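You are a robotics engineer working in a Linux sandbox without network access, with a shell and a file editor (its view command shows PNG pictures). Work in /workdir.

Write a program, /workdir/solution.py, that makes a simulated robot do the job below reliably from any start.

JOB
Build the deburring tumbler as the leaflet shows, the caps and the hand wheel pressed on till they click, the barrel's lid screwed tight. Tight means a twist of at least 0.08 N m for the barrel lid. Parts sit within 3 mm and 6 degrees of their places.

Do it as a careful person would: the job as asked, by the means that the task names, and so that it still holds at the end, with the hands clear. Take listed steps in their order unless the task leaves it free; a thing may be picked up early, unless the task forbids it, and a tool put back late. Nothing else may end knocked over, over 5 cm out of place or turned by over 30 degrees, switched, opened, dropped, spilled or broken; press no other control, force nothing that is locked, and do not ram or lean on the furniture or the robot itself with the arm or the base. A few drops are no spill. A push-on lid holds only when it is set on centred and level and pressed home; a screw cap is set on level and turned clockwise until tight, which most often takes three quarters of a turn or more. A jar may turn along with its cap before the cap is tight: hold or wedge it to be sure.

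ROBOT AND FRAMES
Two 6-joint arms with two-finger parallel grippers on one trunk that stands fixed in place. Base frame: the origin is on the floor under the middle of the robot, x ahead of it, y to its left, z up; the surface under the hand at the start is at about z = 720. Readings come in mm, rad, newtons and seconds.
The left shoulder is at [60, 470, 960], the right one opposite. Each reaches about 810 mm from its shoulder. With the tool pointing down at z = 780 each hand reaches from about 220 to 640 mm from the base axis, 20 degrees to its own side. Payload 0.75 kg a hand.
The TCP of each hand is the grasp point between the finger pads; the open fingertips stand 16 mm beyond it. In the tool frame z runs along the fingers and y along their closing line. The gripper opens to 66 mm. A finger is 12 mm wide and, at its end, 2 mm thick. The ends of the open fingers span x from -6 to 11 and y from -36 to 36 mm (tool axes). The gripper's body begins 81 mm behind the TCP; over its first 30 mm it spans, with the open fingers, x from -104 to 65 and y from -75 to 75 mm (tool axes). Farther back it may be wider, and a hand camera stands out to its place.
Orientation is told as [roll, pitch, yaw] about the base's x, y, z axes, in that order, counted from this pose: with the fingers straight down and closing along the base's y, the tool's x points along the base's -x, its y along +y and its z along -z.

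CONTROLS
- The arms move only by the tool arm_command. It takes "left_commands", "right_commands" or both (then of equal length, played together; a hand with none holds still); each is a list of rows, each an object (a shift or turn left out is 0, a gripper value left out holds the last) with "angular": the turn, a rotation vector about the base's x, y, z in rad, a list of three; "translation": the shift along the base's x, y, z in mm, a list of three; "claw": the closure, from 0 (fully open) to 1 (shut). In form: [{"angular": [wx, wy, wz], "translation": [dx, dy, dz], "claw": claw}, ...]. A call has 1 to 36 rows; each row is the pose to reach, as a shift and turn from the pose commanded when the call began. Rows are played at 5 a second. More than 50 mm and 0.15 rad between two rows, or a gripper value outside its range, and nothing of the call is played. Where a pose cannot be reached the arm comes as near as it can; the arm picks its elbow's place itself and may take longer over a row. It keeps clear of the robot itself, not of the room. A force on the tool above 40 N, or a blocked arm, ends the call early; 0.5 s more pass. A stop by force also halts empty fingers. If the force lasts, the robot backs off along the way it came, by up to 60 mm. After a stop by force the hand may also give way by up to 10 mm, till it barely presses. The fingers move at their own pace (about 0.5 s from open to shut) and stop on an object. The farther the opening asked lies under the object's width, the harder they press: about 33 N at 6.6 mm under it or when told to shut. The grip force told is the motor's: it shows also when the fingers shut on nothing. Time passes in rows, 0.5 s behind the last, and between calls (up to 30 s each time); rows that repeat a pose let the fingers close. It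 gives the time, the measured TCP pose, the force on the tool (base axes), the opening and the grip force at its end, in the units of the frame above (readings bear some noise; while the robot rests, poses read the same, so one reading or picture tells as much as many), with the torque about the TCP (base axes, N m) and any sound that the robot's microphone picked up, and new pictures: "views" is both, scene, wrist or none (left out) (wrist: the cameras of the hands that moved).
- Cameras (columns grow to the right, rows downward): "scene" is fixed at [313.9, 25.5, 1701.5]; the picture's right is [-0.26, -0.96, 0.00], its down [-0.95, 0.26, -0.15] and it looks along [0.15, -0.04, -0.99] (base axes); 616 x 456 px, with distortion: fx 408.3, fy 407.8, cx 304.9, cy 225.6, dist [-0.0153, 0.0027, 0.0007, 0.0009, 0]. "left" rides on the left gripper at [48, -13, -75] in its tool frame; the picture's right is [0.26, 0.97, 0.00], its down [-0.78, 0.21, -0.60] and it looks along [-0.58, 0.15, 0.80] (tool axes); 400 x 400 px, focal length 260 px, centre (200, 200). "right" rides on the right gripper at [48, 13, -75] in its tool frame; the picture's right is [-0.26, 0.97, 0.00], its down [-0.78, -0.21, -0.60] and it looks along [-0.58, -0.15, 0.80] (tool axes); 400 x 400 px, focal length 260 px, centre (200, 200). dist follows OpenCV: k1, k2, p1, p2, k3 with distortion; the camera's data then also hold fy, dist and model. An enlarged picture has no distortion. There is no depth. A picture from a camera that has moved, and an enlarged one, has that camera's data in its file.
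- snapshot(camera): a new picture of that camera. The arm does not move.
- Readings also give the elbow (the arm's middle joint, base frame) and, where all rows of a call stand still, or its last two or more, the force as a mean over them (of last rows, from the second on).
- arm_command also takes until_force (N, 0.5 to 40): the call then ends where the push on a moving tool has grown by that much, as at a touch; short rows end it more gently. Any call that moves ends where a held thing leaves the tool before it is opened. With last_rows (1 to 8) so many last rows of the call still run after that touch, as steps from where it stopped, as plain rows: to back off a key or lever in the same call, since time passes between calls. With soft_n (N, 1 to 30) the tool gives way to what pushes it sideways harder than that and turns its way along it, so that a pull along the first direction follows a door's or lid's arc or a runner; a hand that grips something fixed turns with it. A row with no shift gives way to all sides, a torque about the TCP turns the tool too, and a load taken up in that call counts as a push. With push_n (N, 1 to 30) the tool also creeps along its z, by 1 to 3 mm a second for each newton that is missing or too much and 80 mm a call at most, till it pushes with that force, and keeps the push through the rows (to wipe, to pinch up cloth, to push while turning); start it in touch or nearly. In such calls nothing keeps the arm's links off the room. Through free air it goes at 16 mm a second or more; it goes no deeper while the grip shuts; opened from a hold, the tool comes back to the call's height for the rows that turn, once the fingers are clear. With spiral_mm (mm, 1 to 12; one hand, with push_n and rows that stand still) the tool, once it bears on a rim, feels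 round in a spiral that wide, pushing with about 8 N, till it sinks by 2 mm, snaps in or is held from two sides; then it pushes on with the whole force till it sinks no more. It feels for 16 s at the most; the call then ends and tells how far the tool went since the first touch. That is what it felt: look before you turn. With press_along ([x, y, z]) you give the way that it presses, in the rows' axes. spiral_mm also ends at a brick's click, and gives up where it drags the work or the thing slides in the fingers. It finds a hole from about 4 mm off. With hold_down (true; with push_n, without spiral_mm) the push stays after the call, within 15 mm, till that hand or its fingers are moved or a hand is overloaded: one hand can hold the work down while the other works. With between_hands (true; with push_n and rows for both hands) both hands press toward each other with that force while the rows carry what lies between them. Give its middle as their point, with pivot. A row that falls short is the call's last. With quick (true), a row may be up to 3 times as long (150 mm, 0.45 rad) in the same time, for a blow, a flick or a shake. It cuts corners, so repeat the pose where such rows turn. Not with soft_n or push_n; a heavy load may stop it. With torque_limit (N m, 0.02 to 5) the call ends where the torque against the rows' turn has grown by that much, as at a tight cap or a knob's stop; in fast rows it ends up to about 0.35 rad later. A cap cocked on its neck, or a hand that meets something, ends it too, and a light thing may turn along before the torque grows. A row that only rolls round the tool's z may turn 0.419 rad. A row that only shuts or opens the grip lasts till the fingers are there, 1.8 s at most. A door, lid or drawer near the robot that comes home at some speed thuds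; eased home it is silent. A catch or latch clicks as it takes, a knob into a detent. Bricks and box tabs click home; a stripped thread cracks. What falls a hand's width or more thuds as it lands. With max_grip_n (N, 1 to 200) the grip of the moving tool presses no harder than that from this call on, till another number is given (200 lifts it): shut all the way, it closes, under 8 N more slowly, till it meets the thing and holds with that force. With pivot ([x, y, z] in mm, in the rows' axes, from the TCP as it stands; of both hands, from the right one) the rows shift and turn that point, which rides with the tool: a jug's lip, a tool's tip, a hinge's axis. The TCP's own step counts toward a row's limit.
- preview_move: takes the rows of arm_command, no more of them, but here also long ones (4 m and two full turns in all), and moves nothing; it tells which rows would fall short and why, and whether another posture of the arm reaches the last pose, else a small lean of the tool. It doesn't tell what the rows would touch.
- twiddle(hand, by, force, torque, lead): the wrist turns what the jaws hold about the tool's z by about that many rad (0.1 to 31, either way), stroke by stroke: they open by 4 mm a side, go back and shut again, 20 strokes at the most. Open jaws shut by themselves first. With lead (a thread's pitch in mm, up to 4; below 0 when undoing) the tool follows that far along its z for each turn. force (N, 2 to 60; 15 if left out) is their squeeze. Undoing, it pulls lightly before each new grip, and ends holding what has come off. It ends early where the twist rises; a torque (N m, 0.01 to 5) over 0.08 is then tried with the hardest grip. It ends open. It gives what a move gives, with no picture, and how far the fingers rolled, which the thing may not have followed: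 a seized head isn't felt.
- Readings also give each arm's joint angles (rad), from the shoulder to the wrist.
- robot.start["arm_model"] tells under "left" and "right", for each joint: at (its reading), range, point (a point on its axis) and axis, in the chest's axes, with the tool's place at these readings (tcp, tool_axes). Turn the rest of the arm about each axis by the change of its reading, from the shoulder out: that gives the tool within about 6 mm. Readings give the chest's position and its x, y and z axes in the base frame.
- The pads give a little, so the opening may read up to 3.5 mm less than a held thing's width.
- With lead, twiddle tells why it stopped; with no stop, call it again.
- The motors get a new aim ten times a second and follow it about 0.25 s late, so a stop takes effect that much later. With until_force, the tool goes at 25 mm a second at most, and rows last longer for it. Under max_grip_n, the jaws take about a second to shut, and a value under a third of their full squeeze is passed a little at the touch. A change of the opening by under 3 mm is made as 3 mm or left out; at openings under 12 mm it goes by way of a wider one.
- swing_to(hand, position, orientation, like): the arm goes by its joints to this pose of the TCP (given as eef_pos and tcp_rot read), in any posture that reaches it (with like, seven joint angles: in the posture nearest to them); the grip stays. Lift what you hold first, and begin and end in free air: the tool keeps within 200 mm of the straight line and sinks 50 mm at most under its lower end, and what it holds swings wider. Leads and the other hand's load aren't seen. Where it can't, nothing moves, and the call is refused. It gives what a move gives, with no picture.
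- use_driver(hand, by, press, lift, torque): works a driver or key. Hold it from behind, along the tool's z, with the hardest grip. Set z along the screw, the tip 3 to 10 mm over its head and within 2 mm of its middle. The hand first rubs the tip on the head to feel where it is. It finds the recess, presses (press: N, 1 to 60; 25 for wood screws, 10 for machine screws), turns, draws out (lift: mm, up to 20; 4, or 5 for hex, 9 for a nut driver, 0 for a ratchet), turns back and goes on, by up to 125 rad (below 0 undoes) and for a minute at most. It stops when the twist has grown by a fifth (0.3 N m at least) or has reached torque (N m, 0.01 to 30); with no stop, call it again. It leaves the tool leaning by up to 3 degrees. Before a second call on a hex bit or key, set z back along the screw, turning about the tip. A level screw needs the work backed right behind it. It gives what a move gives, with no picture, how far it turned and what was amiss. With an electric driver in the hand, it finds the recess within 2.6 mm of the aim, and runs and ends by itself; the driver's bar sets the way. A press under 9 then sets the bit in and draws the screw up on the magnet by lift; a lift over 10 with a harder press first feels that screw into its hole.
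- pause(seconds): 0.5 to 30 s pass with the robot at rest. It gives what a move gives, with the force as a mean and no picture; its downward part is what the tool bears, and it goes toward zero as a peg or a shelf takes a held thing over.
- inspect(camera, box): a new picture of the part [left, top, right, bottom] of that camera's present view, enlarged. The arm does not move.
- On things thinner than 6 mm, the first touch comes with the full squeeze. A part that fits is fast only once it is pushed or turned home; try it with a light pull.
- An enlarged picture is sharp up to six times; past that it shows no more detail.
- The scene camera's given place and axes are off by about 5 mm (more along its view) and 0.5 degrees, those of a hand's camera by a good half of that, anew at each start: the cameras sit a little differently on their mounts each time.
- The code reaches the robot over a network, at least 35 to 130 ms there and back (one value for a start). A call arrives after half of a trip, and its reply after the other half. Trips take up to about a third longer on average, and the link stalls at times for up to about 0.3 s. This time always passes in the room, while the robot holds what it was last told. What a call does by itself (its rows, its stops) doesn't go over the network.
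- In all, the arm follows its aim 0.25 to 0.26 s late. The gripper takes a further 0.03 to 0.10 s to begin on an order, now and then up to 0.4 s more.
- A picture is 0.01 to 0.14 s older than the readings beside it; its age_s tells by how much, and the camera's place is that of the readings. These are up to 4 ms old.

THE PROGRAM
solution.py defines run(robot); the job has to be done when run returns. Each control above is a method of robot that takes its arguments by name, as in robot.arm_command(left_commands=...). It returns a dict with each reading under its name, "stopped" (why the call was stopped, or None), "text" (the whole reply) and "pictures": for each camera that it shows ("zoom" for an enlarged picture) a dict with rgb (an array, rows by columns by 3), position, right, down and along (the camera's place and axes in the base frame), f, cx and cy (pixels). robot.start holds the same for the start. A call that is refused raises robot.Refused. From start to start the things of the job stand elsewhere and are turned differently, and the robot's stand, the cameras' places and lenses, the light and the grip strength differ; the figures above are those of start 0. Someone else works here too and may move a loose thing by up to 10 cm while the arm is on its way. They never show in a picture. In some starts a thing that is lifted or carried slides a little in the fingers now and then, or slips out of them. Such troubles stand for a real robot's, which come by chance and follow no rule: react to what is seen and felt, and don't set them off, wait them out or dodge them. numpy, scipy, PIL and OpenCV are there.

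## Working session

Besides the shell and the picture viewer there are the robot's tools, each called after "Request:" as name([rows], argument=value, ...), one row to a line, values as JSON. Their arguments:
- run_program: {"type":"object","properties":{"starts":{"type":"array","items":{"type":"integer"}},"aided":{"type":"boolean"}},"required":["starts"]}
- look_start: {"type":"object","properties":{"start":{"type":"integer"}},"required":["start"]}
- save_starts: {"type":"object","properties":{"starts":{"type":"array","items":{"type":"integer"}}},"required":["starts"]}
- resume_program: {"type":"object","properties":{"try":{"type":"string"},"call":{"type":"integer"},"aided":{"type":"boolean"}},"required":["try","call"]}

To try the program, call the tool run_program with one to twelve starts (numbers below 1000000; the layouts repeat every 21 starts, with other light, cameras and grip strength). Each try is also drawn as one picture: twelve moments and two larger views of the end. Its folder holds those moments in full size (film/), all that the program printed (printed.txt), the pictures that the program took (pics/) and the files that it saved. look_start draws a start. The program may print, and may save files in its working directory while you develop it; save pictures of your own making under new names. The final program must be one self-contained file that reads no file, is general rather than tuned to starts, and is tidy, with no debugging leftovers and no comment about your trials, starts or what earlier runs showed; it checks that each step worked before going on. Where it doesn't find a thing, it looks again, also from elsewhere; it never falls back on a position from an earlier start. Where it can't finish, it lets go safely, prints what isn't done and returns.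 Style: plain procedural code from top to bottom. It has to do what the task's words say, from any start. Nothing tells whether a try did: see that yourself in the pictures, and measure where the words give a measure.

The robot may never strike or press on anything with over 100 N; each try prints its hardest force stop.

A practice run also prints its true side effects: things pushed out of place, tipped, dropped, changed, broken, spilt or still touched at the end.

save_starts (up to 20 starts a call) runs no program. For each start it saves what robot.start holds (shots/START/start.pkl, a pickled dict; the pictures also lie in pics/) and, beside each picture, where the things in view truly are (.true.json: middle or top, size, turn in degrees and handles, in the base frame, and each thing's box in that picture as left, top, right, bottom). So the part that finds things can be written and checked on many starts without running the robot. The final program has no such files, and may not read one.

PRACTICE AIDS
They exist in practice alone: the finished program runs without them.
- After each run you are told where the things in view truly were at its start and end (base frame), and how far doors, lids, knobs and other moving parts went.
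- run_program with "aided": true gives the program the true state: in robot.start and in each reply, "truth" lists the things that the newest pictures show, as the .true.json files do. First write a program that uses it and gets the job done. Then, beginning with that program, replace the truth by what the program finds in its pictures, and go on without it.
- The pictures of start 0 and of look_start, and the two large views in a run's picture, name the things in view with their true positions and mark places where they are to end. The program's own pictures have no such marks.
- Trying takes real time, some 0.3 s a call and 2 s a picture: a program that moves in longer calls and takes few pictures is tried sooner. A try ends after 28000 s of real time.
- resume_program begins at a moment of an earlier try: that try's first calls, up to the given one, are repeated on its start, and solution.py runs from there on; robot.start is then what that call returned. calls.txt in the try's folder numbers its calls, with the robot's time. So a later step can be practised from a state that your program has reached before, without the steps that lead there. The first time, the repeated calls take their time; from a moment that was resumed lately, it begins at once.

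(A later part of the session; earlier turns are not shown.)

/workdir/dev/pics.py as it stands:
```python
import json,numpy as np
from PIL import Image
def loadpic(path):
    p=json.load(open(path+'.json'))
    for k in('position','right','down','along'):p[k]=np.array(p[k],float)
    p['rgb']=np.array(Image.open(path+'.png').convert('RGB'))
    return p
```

```bash
cd /workdir; ls; ls src dev tools runs; cat src/a_math.py src/b_shapes.py
```

```text
calib.pkl
dev
pics
runs
shots
solution.py
src
start0
tools
truth0.pkl
v
dev:
__pycache__
kin.py
lib0.py
load.py
pics.py
rec.py
vis0.py

runs:
002_start0
003_start0
004_start1
004_start19
005_start1
006_start0
006_start10
006_start4
007_start4

src:
a_math.py
b_shapes.py
c_vision.py

tools:
basefit.py
calib0.py
calib1.py
colstat.py
fing.py
fing2.py
lay.py
mont.py
rect.py
sys2.py
sysid.py
"""Builds the deburring tumbler in the order of its leaflet.

Lengths are in mm and angles in rad.  A pose is a 4 x 4 matrix in the robot's base frame.
"""
from types import SimpleNamespace

import cv2
import numpy as np
from scipy.optimize import least_squares
from scipy.spatial import ConvexHull
from scipy.spatial.transform import Rotation

S = SimpleNamespace()
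HANDS = ("left", "right")
X, Y, Z = np.eye(3)
DEG = np.pi / 180


class Trouble(Exception):
    """A step did not work out."""


# ---------------------------------------------------------------- poses

def turn(vector):
    return cv2.Rodrigues(np.array(vector, float))[0]


def turn_vector(matrix):
    return Rotation.from_matrix(matrix).as_rotvec()


def pose(position=(0, 0, 0), rotation=np.eye(3)):
    result = np.eye(4)
    result[:3, :3] = rotation
    result[:3, 3] = position
    return result


def inverse(a):
    return pose(-a[:3, :3].T @ a[:3, 3], a[:3, :3].T)


def apply(a, points):
    return np.asarray(points, float) @ a[:3, :3].T + a[:3, 3]


def unit(vector):
    return vector / (np.linalg.norm(vector, axis=-1, keepdims=True) + 1e-12)


def norm(vector):
    return float(np.linalg.norm(vector))


def wrap(angle, period=2 * np.pi):
    return (angle + period / 2) % period - period / 2


def angle_between(a, b):
    return float(np.arccos(np.clip(unit(a) @ unit(b), -1, 1)))


def turn_onto(a, b):
    """The smallest rotation that takes direction a to direction b."""
    return turn(unit(np.cross(a, b)) * angle_between(a, b))


def heading(vector):
    return float(np.arctan2(vector[1], vector[0]))


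def nudged(a, step):
    """Pose a, shifted and turned about its own origin; the step is in base axes."""
    return pose(a[:3, 3] + step[:3], turn(step[3:]) @ a[:3, :3])


def difference(a, b):
    """The step that takes pose b to pose a."""
    return np.r_[a[:3, 3] - b[:3, 3], turn_vector(a[:3, :3] @ b[:3, :3].T)]


def shifted(a, shift):
    return pose(a[:3, 3] + shift, a[:3, :3])

# ---------------------------------------------------------------- shapes
# A shape has points on its edges (position, tangent, the normals of both faces, weight), round
# walls about its z axis, and convex solids that hide what lies behind them.

STEP = 1.5


def line(a, b, first, second, weight=1.0, trim=0.8):
    a, b = np.array(a, float), np.array(b, float)
    length = norm(b - a)
    along = np.linspace(trim, length - trim, max(2, int((length - 2 * trim) / STEP) + 1))
    rest = np.r_[unit(b - a), first, second, weight]
    return np.c_[a + along[:, None] * unit(b - a), np.tile(rest, (len(along), 1))]


def rectangle(centre, half_x, half_y, face, outward=1, weight=1.0, trim=0.8):
    corners = np.array(centre) + np.array([[-1, -1, 0], [1, -1, 0], [1, 1, 0], [-1, 1, 0]]) * [half_x, half_y, 0]
    return np.vstack([line(corners[i], corners[(i + 1) % 4], face, outward * side, weight, trim)
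                      for i, side in enumerate((-Y, X, Y, -X))])


def uprights(half_x, half_y, low, high, weight=1.0):
    return np.vstack([line([a * half_x, b * half_y, low], [a * half_x, b * half_y, high], a * X, b * Y, weight)
                      for a in (-1, 1) for b in (-1, 1)])


def circle(radius, height, first, second, weight=1.0):
    """The faces' normals are given as (outward, upward)."""
    angles = np.linspace(0, 2 * np.pi, int(2 * np.pi * radius / STEP), endpoint=False)
    out = np.c_[np.cos(angles), np.sin(angles), 0 * angles]
    return np.c_[out * radius + height * Z, np.cross(Z, out), unit(out * first[0] + Z * first[1]),
                 unit(out * second[0] + Z * second[1]), weight + 0 * angles]


def corners(low, high):
    return np.array([[x, y, z] for x in (low[0], high[0]) for y in (low[1], high[1]) for z in (low[2], high[2])], float)


def drum(radius, low, high):
    angles = np.arange(16) * np.pi / 8
    return np.array([[radius * np.cos(a), radius * np.sin(a), z] for a in angles for z in (low, high)])


def make_shape(edges, bodies, tubes=(), tint=None, crease=0.7, margin=-0.3):
    solids = [np.unique(np.round(ConvexHull(body).equations, 6), axis=0) - [0, 0, 0, margin] for body in bodies]
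    return SimpleNamespace(edges=np.vstack(edges) if edges else np.zeros((0, 13)), solids=solids, bodies=bodies,
                           tubes=tubes, tint=tint, crease=crease)


SOCKETS = [(-72.0, 21.0), (-72.0, -21.0), (72.0, 21.0), (72.0, -21.0)]
BASE = make_shape(
    [rectangle([0, 0, 20], 87.9, 55.9, Z), rectangle([0, 0, 0], 88, 56, -Z, weight=0.3), uprights(87.9, 55.9, 0, 20),
     rectangle([0, 0, 20], 52.7, 29.7, Z, -1, trim=4)]
    + [rectangle([x, y, 20], 8.55, 12.55, Z, -1, trim=1.5) for x, y in SOCKETS],
    [corners([-88, -56, 0], [88, 56, 20])], tint="blue")
```

```bash
cd /workdir; cat src/c_vision.py; cat dev/load.py dev/rec.py dev/kin.py dev/lib0.py
```

```text
# ---------------------------------------------------------------- pictures

WOOD = np.array([1.26, 1.0, 0.69])
BLURS = (1.0, 2.0, 4.0)


def make_view(picture, camera, place=None):
    """A picture with the pose of its camera; the colour cast is taken out."""
    image = picture["rgb"].astype(np.float32)
    focal, centre = float(picture["f"]), np.array([picture["cx"], picture["cy"]], float)
    if picture.get("dist") is not None:
        lens = np.array([[focal, 0, centre[0]], [0, picture.get("fy", focal), centre[1]], [0, 0, 1]])
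        plain = np.array([[focal, 0, centre[0]], [0, focal, centre[1]], [0, 0, 1]])
        image = cv2.undistort(image, lens, np.array(picture["dist"], float), None, plain)
    if place is None:
        axes = np.c_[picture["right"], picture["down"], picture["along"]]
        place = pose(picture["position"], Rotation.from_matrix(axes).as_matrix())
    return SimpleNamespace(image=image * S.balance[camera], focal=focal, centre=centre, place=place,
                           camera=camera, maps={})


def project(view, points):
    local = apply(inverse(view.place), points)
    return local[..., :2] / np.maximum(local[..., 2:], 1.0) * view.focal + view.centre


def rays(view, pixels):
    pixels = np.asarray(pixels, float)
    local = np.concatenate([(pixels - view.centre) / view.focal, np.ones(pixels.shape[:-1] + (1,))], -1)
    return local @ view.place[:3, :3].T


def on_level(view, pixels, height):
    along = rays(view, pixels)
    return view.place[:3, 3] + along * (height - view.place[2, 3]) / along[..., 2:]


def in_frame(view, pixels, margin=4):
    size = np.array(view.image.shape[1::-1])
    return np.all((pixels > margin) & (pixels < size - 1 - margin), axis=-1)


def lookup(image, pixels):
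    grid = pixels.reshape(pixels.shape[0], -1, 2).astype(np.float32)
    values = cv2.remap(image, grid, None, cv2.INTER_LINEAR, borderMode=cv2.BORDER_CONSTANT)
    return values.reshape(pixels.shape[:-1] + image.shape[2:])


def ramp(value, low, high):
    return np.clip((value - low) / (high - low), 0, 1)


def likeness(view, tint):
    """How much each pixel has the colour of a part, from 0 to 1."""
    if tint not in view.maps:
        r, g, b = cv2.split(cv2.GaussianBlur(view.image, (0, 0), 1.0) + 4)
        if tint == "blue":
            result = ramp((b - r) / (b + r), 0.04, 0.16)
        elif tint == "orange":
            result = ramp((r - g) / (r + g), 0.17, 0.26) * ramp((r - b) / (r + b), 0.25, 0.38)
        elif tint == "red":
            result = ramp((r - g) / (r + g), 0.16, 0.26) * ramp((g - b) / (g + b), 0.2, 0.1)
        elif tint == "yellow":
            result = ramp((g - b) / (g + b), 0.3, 0.42) * ramp((r - g) / (r + g), 0.19, 0.14)
        elif tint == "black":
            result = ramp(np.maximum(r, g) / np.percentile(r, 80), 0.62, 0.42) * ramp(abs(b - r) / (b + r), 0.32, 0.22)
        elif tint == "pale":
            result = ramp((r - b) / (r + b), 0.22, 0.13) * ramp((b - r) / (b + r), 0.2, 0.1) \
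                * ramp(g / np.percentile(g, 70), 0.35, 0.6)
        else:
            result = np.ones_like(r)
        view.maps[tint] = result.astype(np.float32)
    return view.maps[tint]


def edge_map(view, blur):
    """Strength and direction of the edges at one scale, as a vector of twice the edge's angle."""
    if blur not in view.maps:
        smooth = cv2.GaussianBlur(view.image, (0, 0), blur)
        level = cv2.GaussianBlur(view.image.mean(2), (0, 0), 3 + blur) + 25
        gx = cv2.Sobel(smooth, cv2.CV_32F, 1, 0) / level[..., None] * (blur + 0.6) / 8
        gy = cv2.Sobel(smooth, cv2.CV_32F, 0, 1) / level[..., None] * (blur + 0.6) / 8
        xx, xy, yy = (gx * gx).sum(2), (gx * gy).sum(2), (gy * gy).sum(2)
        total = xx + yy
        scale = 1 / (np.sqrt(total) + 1e-6) / (np.sqrt(total) + 0.12)
        view.maps[blur] = np.dstack([(xx - yy) * scale, 2 * xy * scale]).astype(np.float32)
    return view.maps[blur]


# ---------------------------------------------------------------- matching a shape to a picture

def hidden(eye, points, blockers):
    """Which points lie behind one of the (shape, pose) pairs."""
    result = np.zeros(len(points), bool)
    for shape, place in blockers:
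        back = inverse(place)
        start, ends = apply(back, eye), apply(back, points)
        for planes in shape.solids:
            a = planes[:, :3] @ start + planes[:, 3]
            b = ends @ planes[:, :3].T + planes[:, 3]
            cut = a / np.where(abs(a - b) < 1e-9, 1e-9, a - b)
            enter = np.where((a > 0) & (b <= 0), cut, 0).max(1)
            leave = np.where((a <= 0) & (b > 0), cut, 1).min(1)
            result |= (enter < leave) & ~((a > 0) & (b > 0)).any(1)
    return result


def visible_edges(view, shape, place, blockers, margin=4):
    """Points on the edges in sight: position, tangent, way into the part (base axes) and weight."""
    eye = apply(inverse(place), view.place[:3, 3])
    rows = [shape.edges]
    for radius, low, high, weight in shape.tubes:
        spread = np.arccos(min(1.0, radius / max(np.hypot(eye[0], eye[1]), 1e-6)))
        for side in (-1, 1):
            angle = heading(eye) + side * spread
            out = np.array([np.cos(angle), np.sin(angle), 0])
            rows.append(line(out * radius + low * Z, out * radius + high * Z, unit(eye), out, weight))
    rows = np.vstack(rows)
    to_eye = unit(eye - rows[:, :3])
    first, second = (rows[:, 6:9] * to_eye).sum(1), (rows[:, 9:12] * to_eye).sum(1)
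    inward = -np.where((first < second)[:, None], rows[:, 6:9], rows[:, 9:12])
    weight = rows[:, 12] * np.where(np.minimum(first, second) > 0.05, shape.crease, 1.0)
    weight = weight * np.linalg.norm(np.cross(rows[:, 3:6], to_eye), axis=1)
    points = apply(place, rows[:, :3])
    keep = (np.maximum(first, second) > 0.08) & (weight > 0.05) & in_frame(view, project(view, points), margin)
    keep &= (points - view.place[:3, 3]) @ view.place[:3, 2] > 20
    keep[keep] = ~hidden(view.place[:3, 3], points[keep], [(shape, place)] + list(blockers))
    rotation = place[:3, :3].T
    return points[keep], rows[keep, 3:6] @ rotation, inward[keep] @ rotation, weight[keep]


def edge_geometry(view, points, tangents, inward, pivot):
    """Pixels, outward normals, pixels per mm, and how the pixels move with a step about the pivot."""
    local = apply(inverse(view.place), points)
    scale = view.focal / local[:, 2]
    axes = view.place[:3, :3].T
    slope = (axes[None, :2] - (local[:, :2] / local[:, 2:])[:, :, None] * axes[2]) * scale[:, None, None]
    normals = unit(np.einsum("nij,nj->ni", slope, tangents))[:, ::-1] * [1, -1]
    normals *= np.where(np.einsum("ni,nij,nj->n", normals, slope, inward) > 0, -1, 1)[:, None]
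    motion = np.concatenate([slope, np.cross((points - pivot)[:, None], slope)], axis=2)
    return local[:, :2] * scale[:, None] + view.centre, normals, scale, motion


def search(view, shape, place, covariance, blockers):
    """The likeliest step of the shape, from many trial steps drawn from its uncertainty."""
    points, tangents, inward, weight = visible_edges(view, shape, place, blockers, margin=-10)
    if len(points) < 8:
        return np.zeros(6)
    some = slice(None, None, len(points) // 140 + 1)
    pixels, normals, _, motion = edge_geometry(view, points[some], tangents[some], inward[some], place[:3, 3])
    weight = weight[some] / weight[some].sum()
    values, vectors = np.linalg.eigh(covariance)
    root = vectors * np.sqrt(np.maximum(values, 0))
    _, spread, ways = np.linalg.svd(np.einsum("ni,nij->nj", normals, motion) @ root * np.sqrt(weight)[:, None],
                                    full_matrices=False)
    if spread[0] < 0.7:
        return np.zeros(6)
    root = root @ ways.T
    motion = (motion @ root).reshape(-1, 6).T
    doubled = np.c_[normals[:, 0] ** 2 - normals[:, 1] ** 2, 2 * normals[:, 0] * normals[:, 1]]
    random = np.random.default_rng(0)
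    trials = random.normal(size=(int(np.clip(60 * spread[0] ** 1.5, 300, 4000)), 6)) * 1.25
    trials[0] = 0
    levels = [blur for blur in BLURS[::-1] if blur < max(spread[0] / 1.5, 1.5)]
    for blur, jitter in [(b, j) for b in levels for j in (1.2, 0.6)] + [(BLURS[0], 0)]:
        moved = pixels + (trials @ motion).reshape(len(trials), -1, 2)
        fit = np.maximum((lookup(edge_map(view, blur), moved) * doubled).sum(2), 0)
        if shape.tint:
            fit = (fit + 0.15) * (0.35 + 0.65 * lookup(likeness(view, shape.tint), moved - normals * (1.5 + blur)))
        score = fit @ weight - 0.006 * (trials ** 2).sum(1)
        best = trials[np.argsort(-score)[:25]]
        reach = np.minimum(jitter * blur / np.maximum(spread, 1e-6), 0.6)
        trials = np.vstack([best, np.repeat(best, 24, axis=0) + random.normal(size=(600, 6)) * reach * 0.7])
    return root @ best[0]


def match(view, shape, place, covariance, blockers=()):
    """Fits a shape's edges.  Gives the step from place, the evidence as a matrix, and the share of edges found."""
    step = search(view, shape, place, covariance, blockers)
    prior = np.linalg.inv(covariance)
    smooth = cv2.GaussianBlur(view.image, (0, 0), 0.7)
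    evidence, share, length = np.zeros((6, 6)), 0.0, 0.0
    for window in (2.0, 1.5, 1.2, 1.0):
        now = nudged(place, step)
        points, tangents, inward, weight = visible_edges(view, shape, now, blockers)
        if len(points) < 8:
            return np.zeros(6), np.zeros((6, 6)), 0.0, 0.0
        pixels, normals, scale, motion = edge_geometry(view, points, tangents, inward, now[:3, 3])
        motion = np.einsum("ni,nij->nj", normals, motion)
        offsets = np.arange(-8, 8.1, 0.5)
        across = pixels[:, None] + normals[:, None] * offsets[:, None]
        sideways = (normals[:, ::-1] * [1, -1])[:, None]
        profile = sum(lookup(smooth, across + sideways * k) for k in (-2, -1, 0, 1, 2)) / 5
        slope = np.linalg.norm(profile[:, 2:] - profile[:, :-2], axis=2)
        slope *= in_frame(view, across, 1)[:, 2:] & in_frame(view, across, 1)[:, :-2]
        slope /= profile[:, 12:21].mean((1, 2))[:, None] + 25
        slope = np.maximum(slope - np.percentile(slope, 30, axis=1)[:, None], 0)
        offsets = offsets[1:-1]
        width = window * np.hypot(0.9, 0.22 * scale)[:, None]
        peak = (slope * np.exp(-0.5 * (offsets / width) ** 2)).argmax(1)
        found = offsets[peak]
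        for _ in range(3):
            near = slope ** 2 * np.exp(-0.5 * ((offsets - found[:, None]) / 1.3) ** 2) + 1e-12
            found = (near * offsets).sum(1) / near.sum(1)
        strength = slope[np.arange(len(peak)), peak]
        sure = strength ** 2 / (strength ** 2 + 0.025 ** 2)
        noise = np.hypot(0.35, 0.13 * scale)
        change = np.zeros(6)
        for _ in range(4):
            miss = (found - motion @ change) / noise
            trust = weight * sure / (1 + (miss / (1.2 * window)) ** 2) ** 2 / noise ** 2 * STEP / 12
            evidence = motion.T @ (motion * trust[:, None])
            change = np.linalg.solve(evidence + prior, motion.T @ (trust * found) - prior @ step)
        step = difference(nudged(now, change), place)
        share = float((weight * sure * (abs(miss) < 2.5)).sum() / weight.sum())
        length = float(weight.sum() * STEP)
    return step, evidence, share, length

import glob,sys,pickle,json
sys.path[:0]=['/workdir/dev','/workdir/tools']
for _f in sorted(glob.glob('/workdir/src/*.py')): exec(compile(open(_f).read(),_f,'exec'))
from pics import loadpic
from mont import mont
from PIL import Image
import rec
np.set_printoptions(linewidth=200,suppress=True,precision=2)
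S.balance={k:np.ones(3,np.float32) for k in('left','right','scene')}
BT=pose([491,-110,720],turn([0,0,-135*DEG]))
def overlay(view,items,blockers=(),k=2,gam=.8,col=(255,0,255),crop=None):
    im=cv2.resize((255*(np.clip(view.image,0,255)/255)**gam).astype(np.uint8),None,fx=k,fy=k,interpolation=cv2.INTER_CUBIC)
    A=[]
    for sh,pl in items:
        P=visible_edges(view,sh,pl,list(blockers))[0]
        for u in project(view,P):
            cv2.circle(im,tuple(np.round(((u+.5)*k-.5)*16).astype(int)),8,col,-1,cv2.LINE_AA,4);A.append(u*k)
    if crop and A:
        A=np.array(A);lo=np.maximum(A.min(0)-crop,0).astype(int);hi=(A.max(0)+crop).astype(int);im=im[lo[1]:hi[1],lo[0]:hi[0]]
    return im
def runpics(d):
    L=rec.load(d);fs=sorted(glob.glob(d+'/pics/*.png'));groups={}
    for f in fs: groups.setdefault(f.split('/')[-1].split('_')[0],[]).append(f[:-4])
    groups=[groups[k] for k in sorted(groups,key=int)]
    i=0;state={}
    for n,name,kw,r in L:
        state=dict(state,**{k:v for k,v in r.items() if k!='pictures'})
        if r['pictures']:
            for c in r['pictures']:
                f=[f for f in groups[i] if f.endswith(c)][0]
                yield n,(kw['camera'] if c=='zoom' else c),c=='zoom',f,state
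            i+=1
"""development only: records every call and reply"""
import pickle,time,numpy as np
class Rec:
    def __init__(s,robot):
        s._r=robot; s.start=robot.start; s.Refused=robot.Refused; s.n=0; s.f=open('log.pkl','wb'); s._log('start',{},robot.start)
    def _log(s,name,kw,r):
        q={k:v for k,v in r.items() if k!='pictures'}
        q['pictures']={c:{k:v for k,v in p.items() if k!='rgb'} for c,p in r.get('pictures',{}).items()}
        pickle.dump((s.n,name,kw,q),s.f); s.f.flush()
    def __getattr__(s,name):
        fn=getattr(s._r,name)
        def call(**kw):
            s.n+=1
            r=fn(**kw); s._log(name,kw,r); return r
        return call
def load(d):
    out=[]
    with open(d+'/log.pkl','rb') as f:
        while True:
            try: out.append(pickle.load(f))
            except EOFError: return out
import numpy as np
from scipy.spatial.transform import Rotation as Rot
J6=[0,1,3,4,5,6]
def rv(w): return Rot.from_rotvec(w).as_matrix()
class Arm:
    def __init__(s,m,chest=np.array([0,0,960.])):
        s.at=np.array(m['at'])[J6];s.pt=np.array(m['point'])[J6]+chest;s.ax=np.array(m['axis'])[J6];s.ax/=np.linalg.norm(s.ax,axis=1)[:,None]
        s.T=np.eye(4);s.T[:3,:3]=Rot.from_matrix(np.array(m['tool_axes']).T).as_matrix();s.T[:3,3]=np.array(m['tcp'])+chest
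        s.rng=np.array(m['range'])[J6]
    def fk(s,q):
        M=np.eye(4);A=[];P=[]
        for i in range(6):
            A.append(M[:3,:3]@s.ax[i]);P.append(M[:3,:3]@s.pt[i]+M[:3,3])
            R=rv(s.ax[i]*(q[i]-s.at[i]));D=np.eye(4);D[:3,:3]=R;D[:3,3]=s.pt[i]-R@s.pt[i]
            M=M@D
        T=M@s.T;A=np.array(A);P=np.array(P)
        return T,np.vstack([np.cross(A,T[:3,3]-P).T,A.T])
    def ik(s,T,q):
        q=np.array(q,float)
        for i in range(30):
            F,J=s.fk(q);e=np.r_[T[:3,3]-F[:3,3],Rot.from_matrix(T[:3,:3]@F[:3,:3].T).as_rotvec()]
            dq=np.linalg.solve(J,e);m=np.abs(dq).max();q+=dq*min(1,.3/max(m,1e-9))
            if m<1e-7:break
        return q
import numpy as np
from scipy.spatial.transform import Rotation as Rot
R0=np.diag([-1.,1,-1])
SH={'left':np.array([60,470,960.]),'right':np.array([60,-470,960.])}
class G: pass
g=G()
def T_(R,p):
    T=np.eye(4);T[:3,:3]=R;T[:3,3]=p;return T
def init(robot):
    g.r=robot;g.s=dict(robot.start)
def upd(r):
    g.s.update(r);return r
def pose(h):
    return T_(Rot.from_euler('xyz',g.s[h+'_tcp_rot']).as_matrix()@R0,g.s[h+'_eef_pos'])
def orient(az,tilt):
    return Rot.from_euler('z',az).as_matrix()@Rot.from_euler('y',-tilt).as_matrix()@R0
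def radial(h,p): return np.arctan2(p[1]-SH[h][1],p[0]-SH[h][0])
def move(h,T,step=25,claw=None,hold=1,**kw):
    A=pose(h);d=T[:3,3]-A[:3,3];w=Rot.from_matrix(T[:3,:3]@A[:3,:3].T).as_rotvec()
    n=int(max(1,np.ceil(np.linalg.norm(d)/step),np.ceil(np.linalg.norm(w)/0.12)))
    n=min(n,36-hold)
    rows=[{'translation':(d*min(i,n)/n).tolist(),'angular':(w*min(i,n)/n).tolist()} for i in range(1,n+1+hold)]
    if claw is not None:
        for r in rows:r['claw']=claw
    r=upd(g.r.arm_command(**{h+'_commands':rows},**kw))
    B=pose(h)
    print(h,'move err',np.round(B[:3,3]-T[:3,3],1),np.round(np.degrees(Rot.from_matrix(B[:3,:3]@T[:3,:3].T).as_rotvec()),1),'F',r[h+'_contact_force'],r['stopped'])
    return r
def shift(h,d,w=(0,0,0),n=1,hold=1,**kw):
    d=np.array(d,float);w=np.array(w,float)
    rows=[{'translation':(d*min(i,n)/n).tolist(),'angular':(w*min(i,n)/n).tolist()} for i in range(1,n+1+hold)]
    return upd(g.r.arm_command(**{h+'_commands':rows},**kw))
def proj(c,p):
    d=np.array(p)-c['position']; z=d@c['along']
    return np.array([c['cx']+c['f']*(d@c['right'])/z, c['cy']+c['f']*(d@c['down'])/z])
def zoom(h,c,p,size):
    u,v=proj(c,p);k=max(34,c['f']*size/2/np.linalg.norm(np.array(p)-c['position']))
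    k=min(k,199);u=np.clip(u,k,400-k);v=np.clip(v,k,400-k)
    return g.r.inspect(camera=h,box=[int(u-k),int(v-k),int(u+k),int(v+k)])
```

View /workdir/start0/pics/000_scene.png

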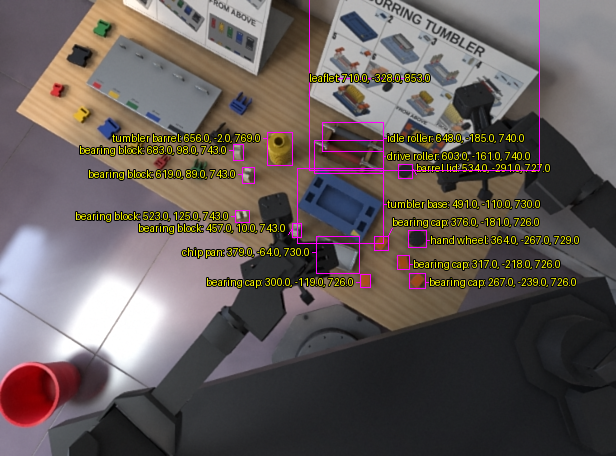

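```bash
cd /workdir; ls v | head -100; for d in runs/004_start1 runs/004_start19 runs/005_start1 runs/003_start0 runs/002_start0; do echo $d; ls $d/pics/*.png | xargs -n1 basename | tr '\n' ' '; echo; done; cat tools/mont.py; cat dev/pics.py; cat solution.py
```

```text
a.png
b.png
lay.png
runs/004_start1
000_left.png 000_right.png 000_scene.png 001_scene.png 002_zoom.png 003_zoom.png 004_zoom.png 005_zoom.png 006_zoom.png 007_zoom.png 008_zoom.png 009_zoom.png 010_zoom.png 011_zoom.png 012_zoom.png 013_zoom.png 014_zoom.png 015_zoom.png 016_zoom.png 
runs/004_start19
000_left.png 000_right.png 000_scene.png 001_scene.png 002_zoom.png 003_zoom.png 004_zoom.png 005_zoom.png 006_zoom.png 007_zoom.png 008_zoom.png 009_zoom.png 010_zoom.png 011_zoom.png 012_zoom.png 013_zoom.png 014_zoom.png 015_zoom.png 016_zoom.png 017_zoom.png 
runs/005_start1
000_left.png 000_right.png 000_scene.png 002_right.png 002_scene.png 003_zoom.png 004_right.png 004_scene.png 005_zoom.png 006_right.png 006_scene.png 007_zoom.png 064_right.png 064_scene.png 065_zoom.png 067_right.png 067_scene.png 068_zoom.png 069_right.png 069_scene.png 070_zoom.png 072_right.png 072_scene.png 073_zoom.png 074_right.png 074_scene.png 075_zoom.png 076_right.png 076_scene.png 077_zoom.png 078_right.png 078_scene.png 079_zoom.png 081_left.png 081_scene.png 082_zoom.png 083_left.png 083_scene.png 084_zoom.png 085_left.png 085_scene.png 086_zoom.png 087_left.png 087_scene.png 088_zoom.png 
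runs/003_start0
000_left.png 000_right.png 000_scene.png 001_left.png 001_right.png 001_scene.png 002_zoom.png 003_zoom.png 004_zoom.png 005_zoom.png 006_zoom.png 007_zoom.png 008_zoom.png 
runs/002_start0
000_left.png 000_right.png 000_scene.png 001_zoom.png 002_zoom.png 003_zoom.png 004_zoom.png 005_zoom.png 006_zoom.png 007_zoom.png 
import sys
from PIL import Image, ImageDraw
def mont(files,out,cols=3,scale=1.0,labels=None):
    ims=[Image.open(f).convert('RGB') if isinstance(f,str) else Image.fromarray(f) for f in files]
    ims=[i.resize((int(i.width*scale),int(i.height*scale)),Image.LANCZOS) for i in ims]
    w=max(i.width for i in ims);h=max(i.height for i in ims)
    rows=(len(ims)+cols-1)//cols
    M=Image.new('RGB',(w*cols,h*rows))
    d=ImageDraw.Draw(M)
    for k,i in enumerate(ims):
        M.paste(i,((k%cols)*w,(k//cols)*h))
        lab=labels[k] if labels else (files[k].split('/')[-1] if isinstance(files[k],str) else str(k))
        d.text(((k%cols)*w+2,(k//cols)*h+2),lab,fill=(255,255,0))
    M.save(out)
if __name__=='__main__':
    mont(sys.argv[4:],sys.argv[1],int(sys.argv[2]),float(sys.argv[3]))
import json,numpy as np
from PIL import Image
def loadpic(path):
    p=json.load(open(path+'.json'))
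    for k in('position','right','down','along'):p[k]=np.array(p[k],float)
    p['rgb']=np.array(Image.open(path+'.png').convert('RGB'))
    return p
import sys,pickle; sys.path.insert(0,'/workdir/dev')
from lib0 import *
from kin import *
from rec import Rec
def run(robot):
    robot=Rec(robot);init(robot)
    rng=np.random.default_rng(1)
    arms={h:Arm(robot.start['arm_model'][h]) for h in('left','right')}
    C={}
    def swing(h,T):
        r=upd(robot.swing_to(hand=h,position=T[:3,3].tolist(),orientation=Rot.from_matrix(T[:3,:3]@R0).as_euler('xyz').tolist()));C[h]=T
        return r
    def q(h): return arms[h].ik(pose(h),np.array(g.s[h+'_joint angles'])[J6])
    def play(h,Q,**kw):
        rows=[]
        for x in Q:
            T=arms[h].fk(x)[0];rows.append({'translation':(T[:3,3]-C[h][:3,3]).tolist(),'angular':Rot.from_matrix(T[:3,:3]@C[h][:3,:3].T).as_rotvec().tolist()})
        C[h]=T;return upd(robot.arm_command(**{h+'_commands':rows},**kw))
    swing('left',T_(orient(-.9,.5),[330,130,900]))
    print(swing('right',T_(orient(.75,.2),[480,-120,850]))['text'])
    h='right';out=[]
    qc=arms[h].ik(C[h],q(h));q0=qc.copy()
    def note(tag): out.append((tag,qc.copy(),q(h),g.s['clock'],g.s[h+'_contact_force'],g.s[h+'_wrist_torque'],pose(h)))
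    note('swing')
    for j,st in enumerate([.001,.002,.002,.002,.002,.002]):
        for sg in(1,-1):
            for i in range(14 if sg>0 else 24):
                qc[j]+=sg*st;play(h,[qc]);note(f'j{j}')
        qc=q0.copy();play(h,[qc,qc]);note('back')
    for i in range(40):
        n=rng.choice([1,2,4,8]);t=q0+rng.normal(size=6)*[.02,.025,.035,.03,.04,.04]
        play(h,[qc+(t-qc)*(k+1)/n for k in range(n)]);qc=t;note(f'r{n}')
        if i%4==0:
            upd(robot.pause(seconds=3));note('pause')
    pickle.dump(out,open('sys.pkl','wb'))
    swing('right',T_(orient(.75,.0),[440,-130,830]))
    for tilt,p in((.5,[330,130,900]),(.8,[330,100,860])):
        swing('left',T_(orient(-.9,tilt),p));robot.snapshot(camera='left')
    swing('right',T_(orient(-.8,.0),[420,-150,830]));robot.snapshot(camera='left')
    swing('right',T_(orient(.75,1.5),[520,-80,860]));robot.snapshot(camera='left');r=robot.snapshot(camera='scene')
    u,v=proj(r['pictures']['scene'],[450,-150,860]);robot.inspect(camera='scene',box=[int(u-90),int(v-90),int(u+90),int(v+90)])
```

```bash
cd /workdir; python3 tools/mont.py v/a.png 4 0.8 runs/004_start1/pics/00[2-9]_zoom.png runs/004_start1/pics/01[0-6]_zoom.png; python3 tools/mont.py v/b.png 4 0.8 runs/005_start1/pics/*_zoom.png; python3 -c "
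from PIL import Image
print(Image.open('v/a.png').size,Image.open('v/b.png').size)"
```

```text
(1968, 1456) (1280, 1280)
```

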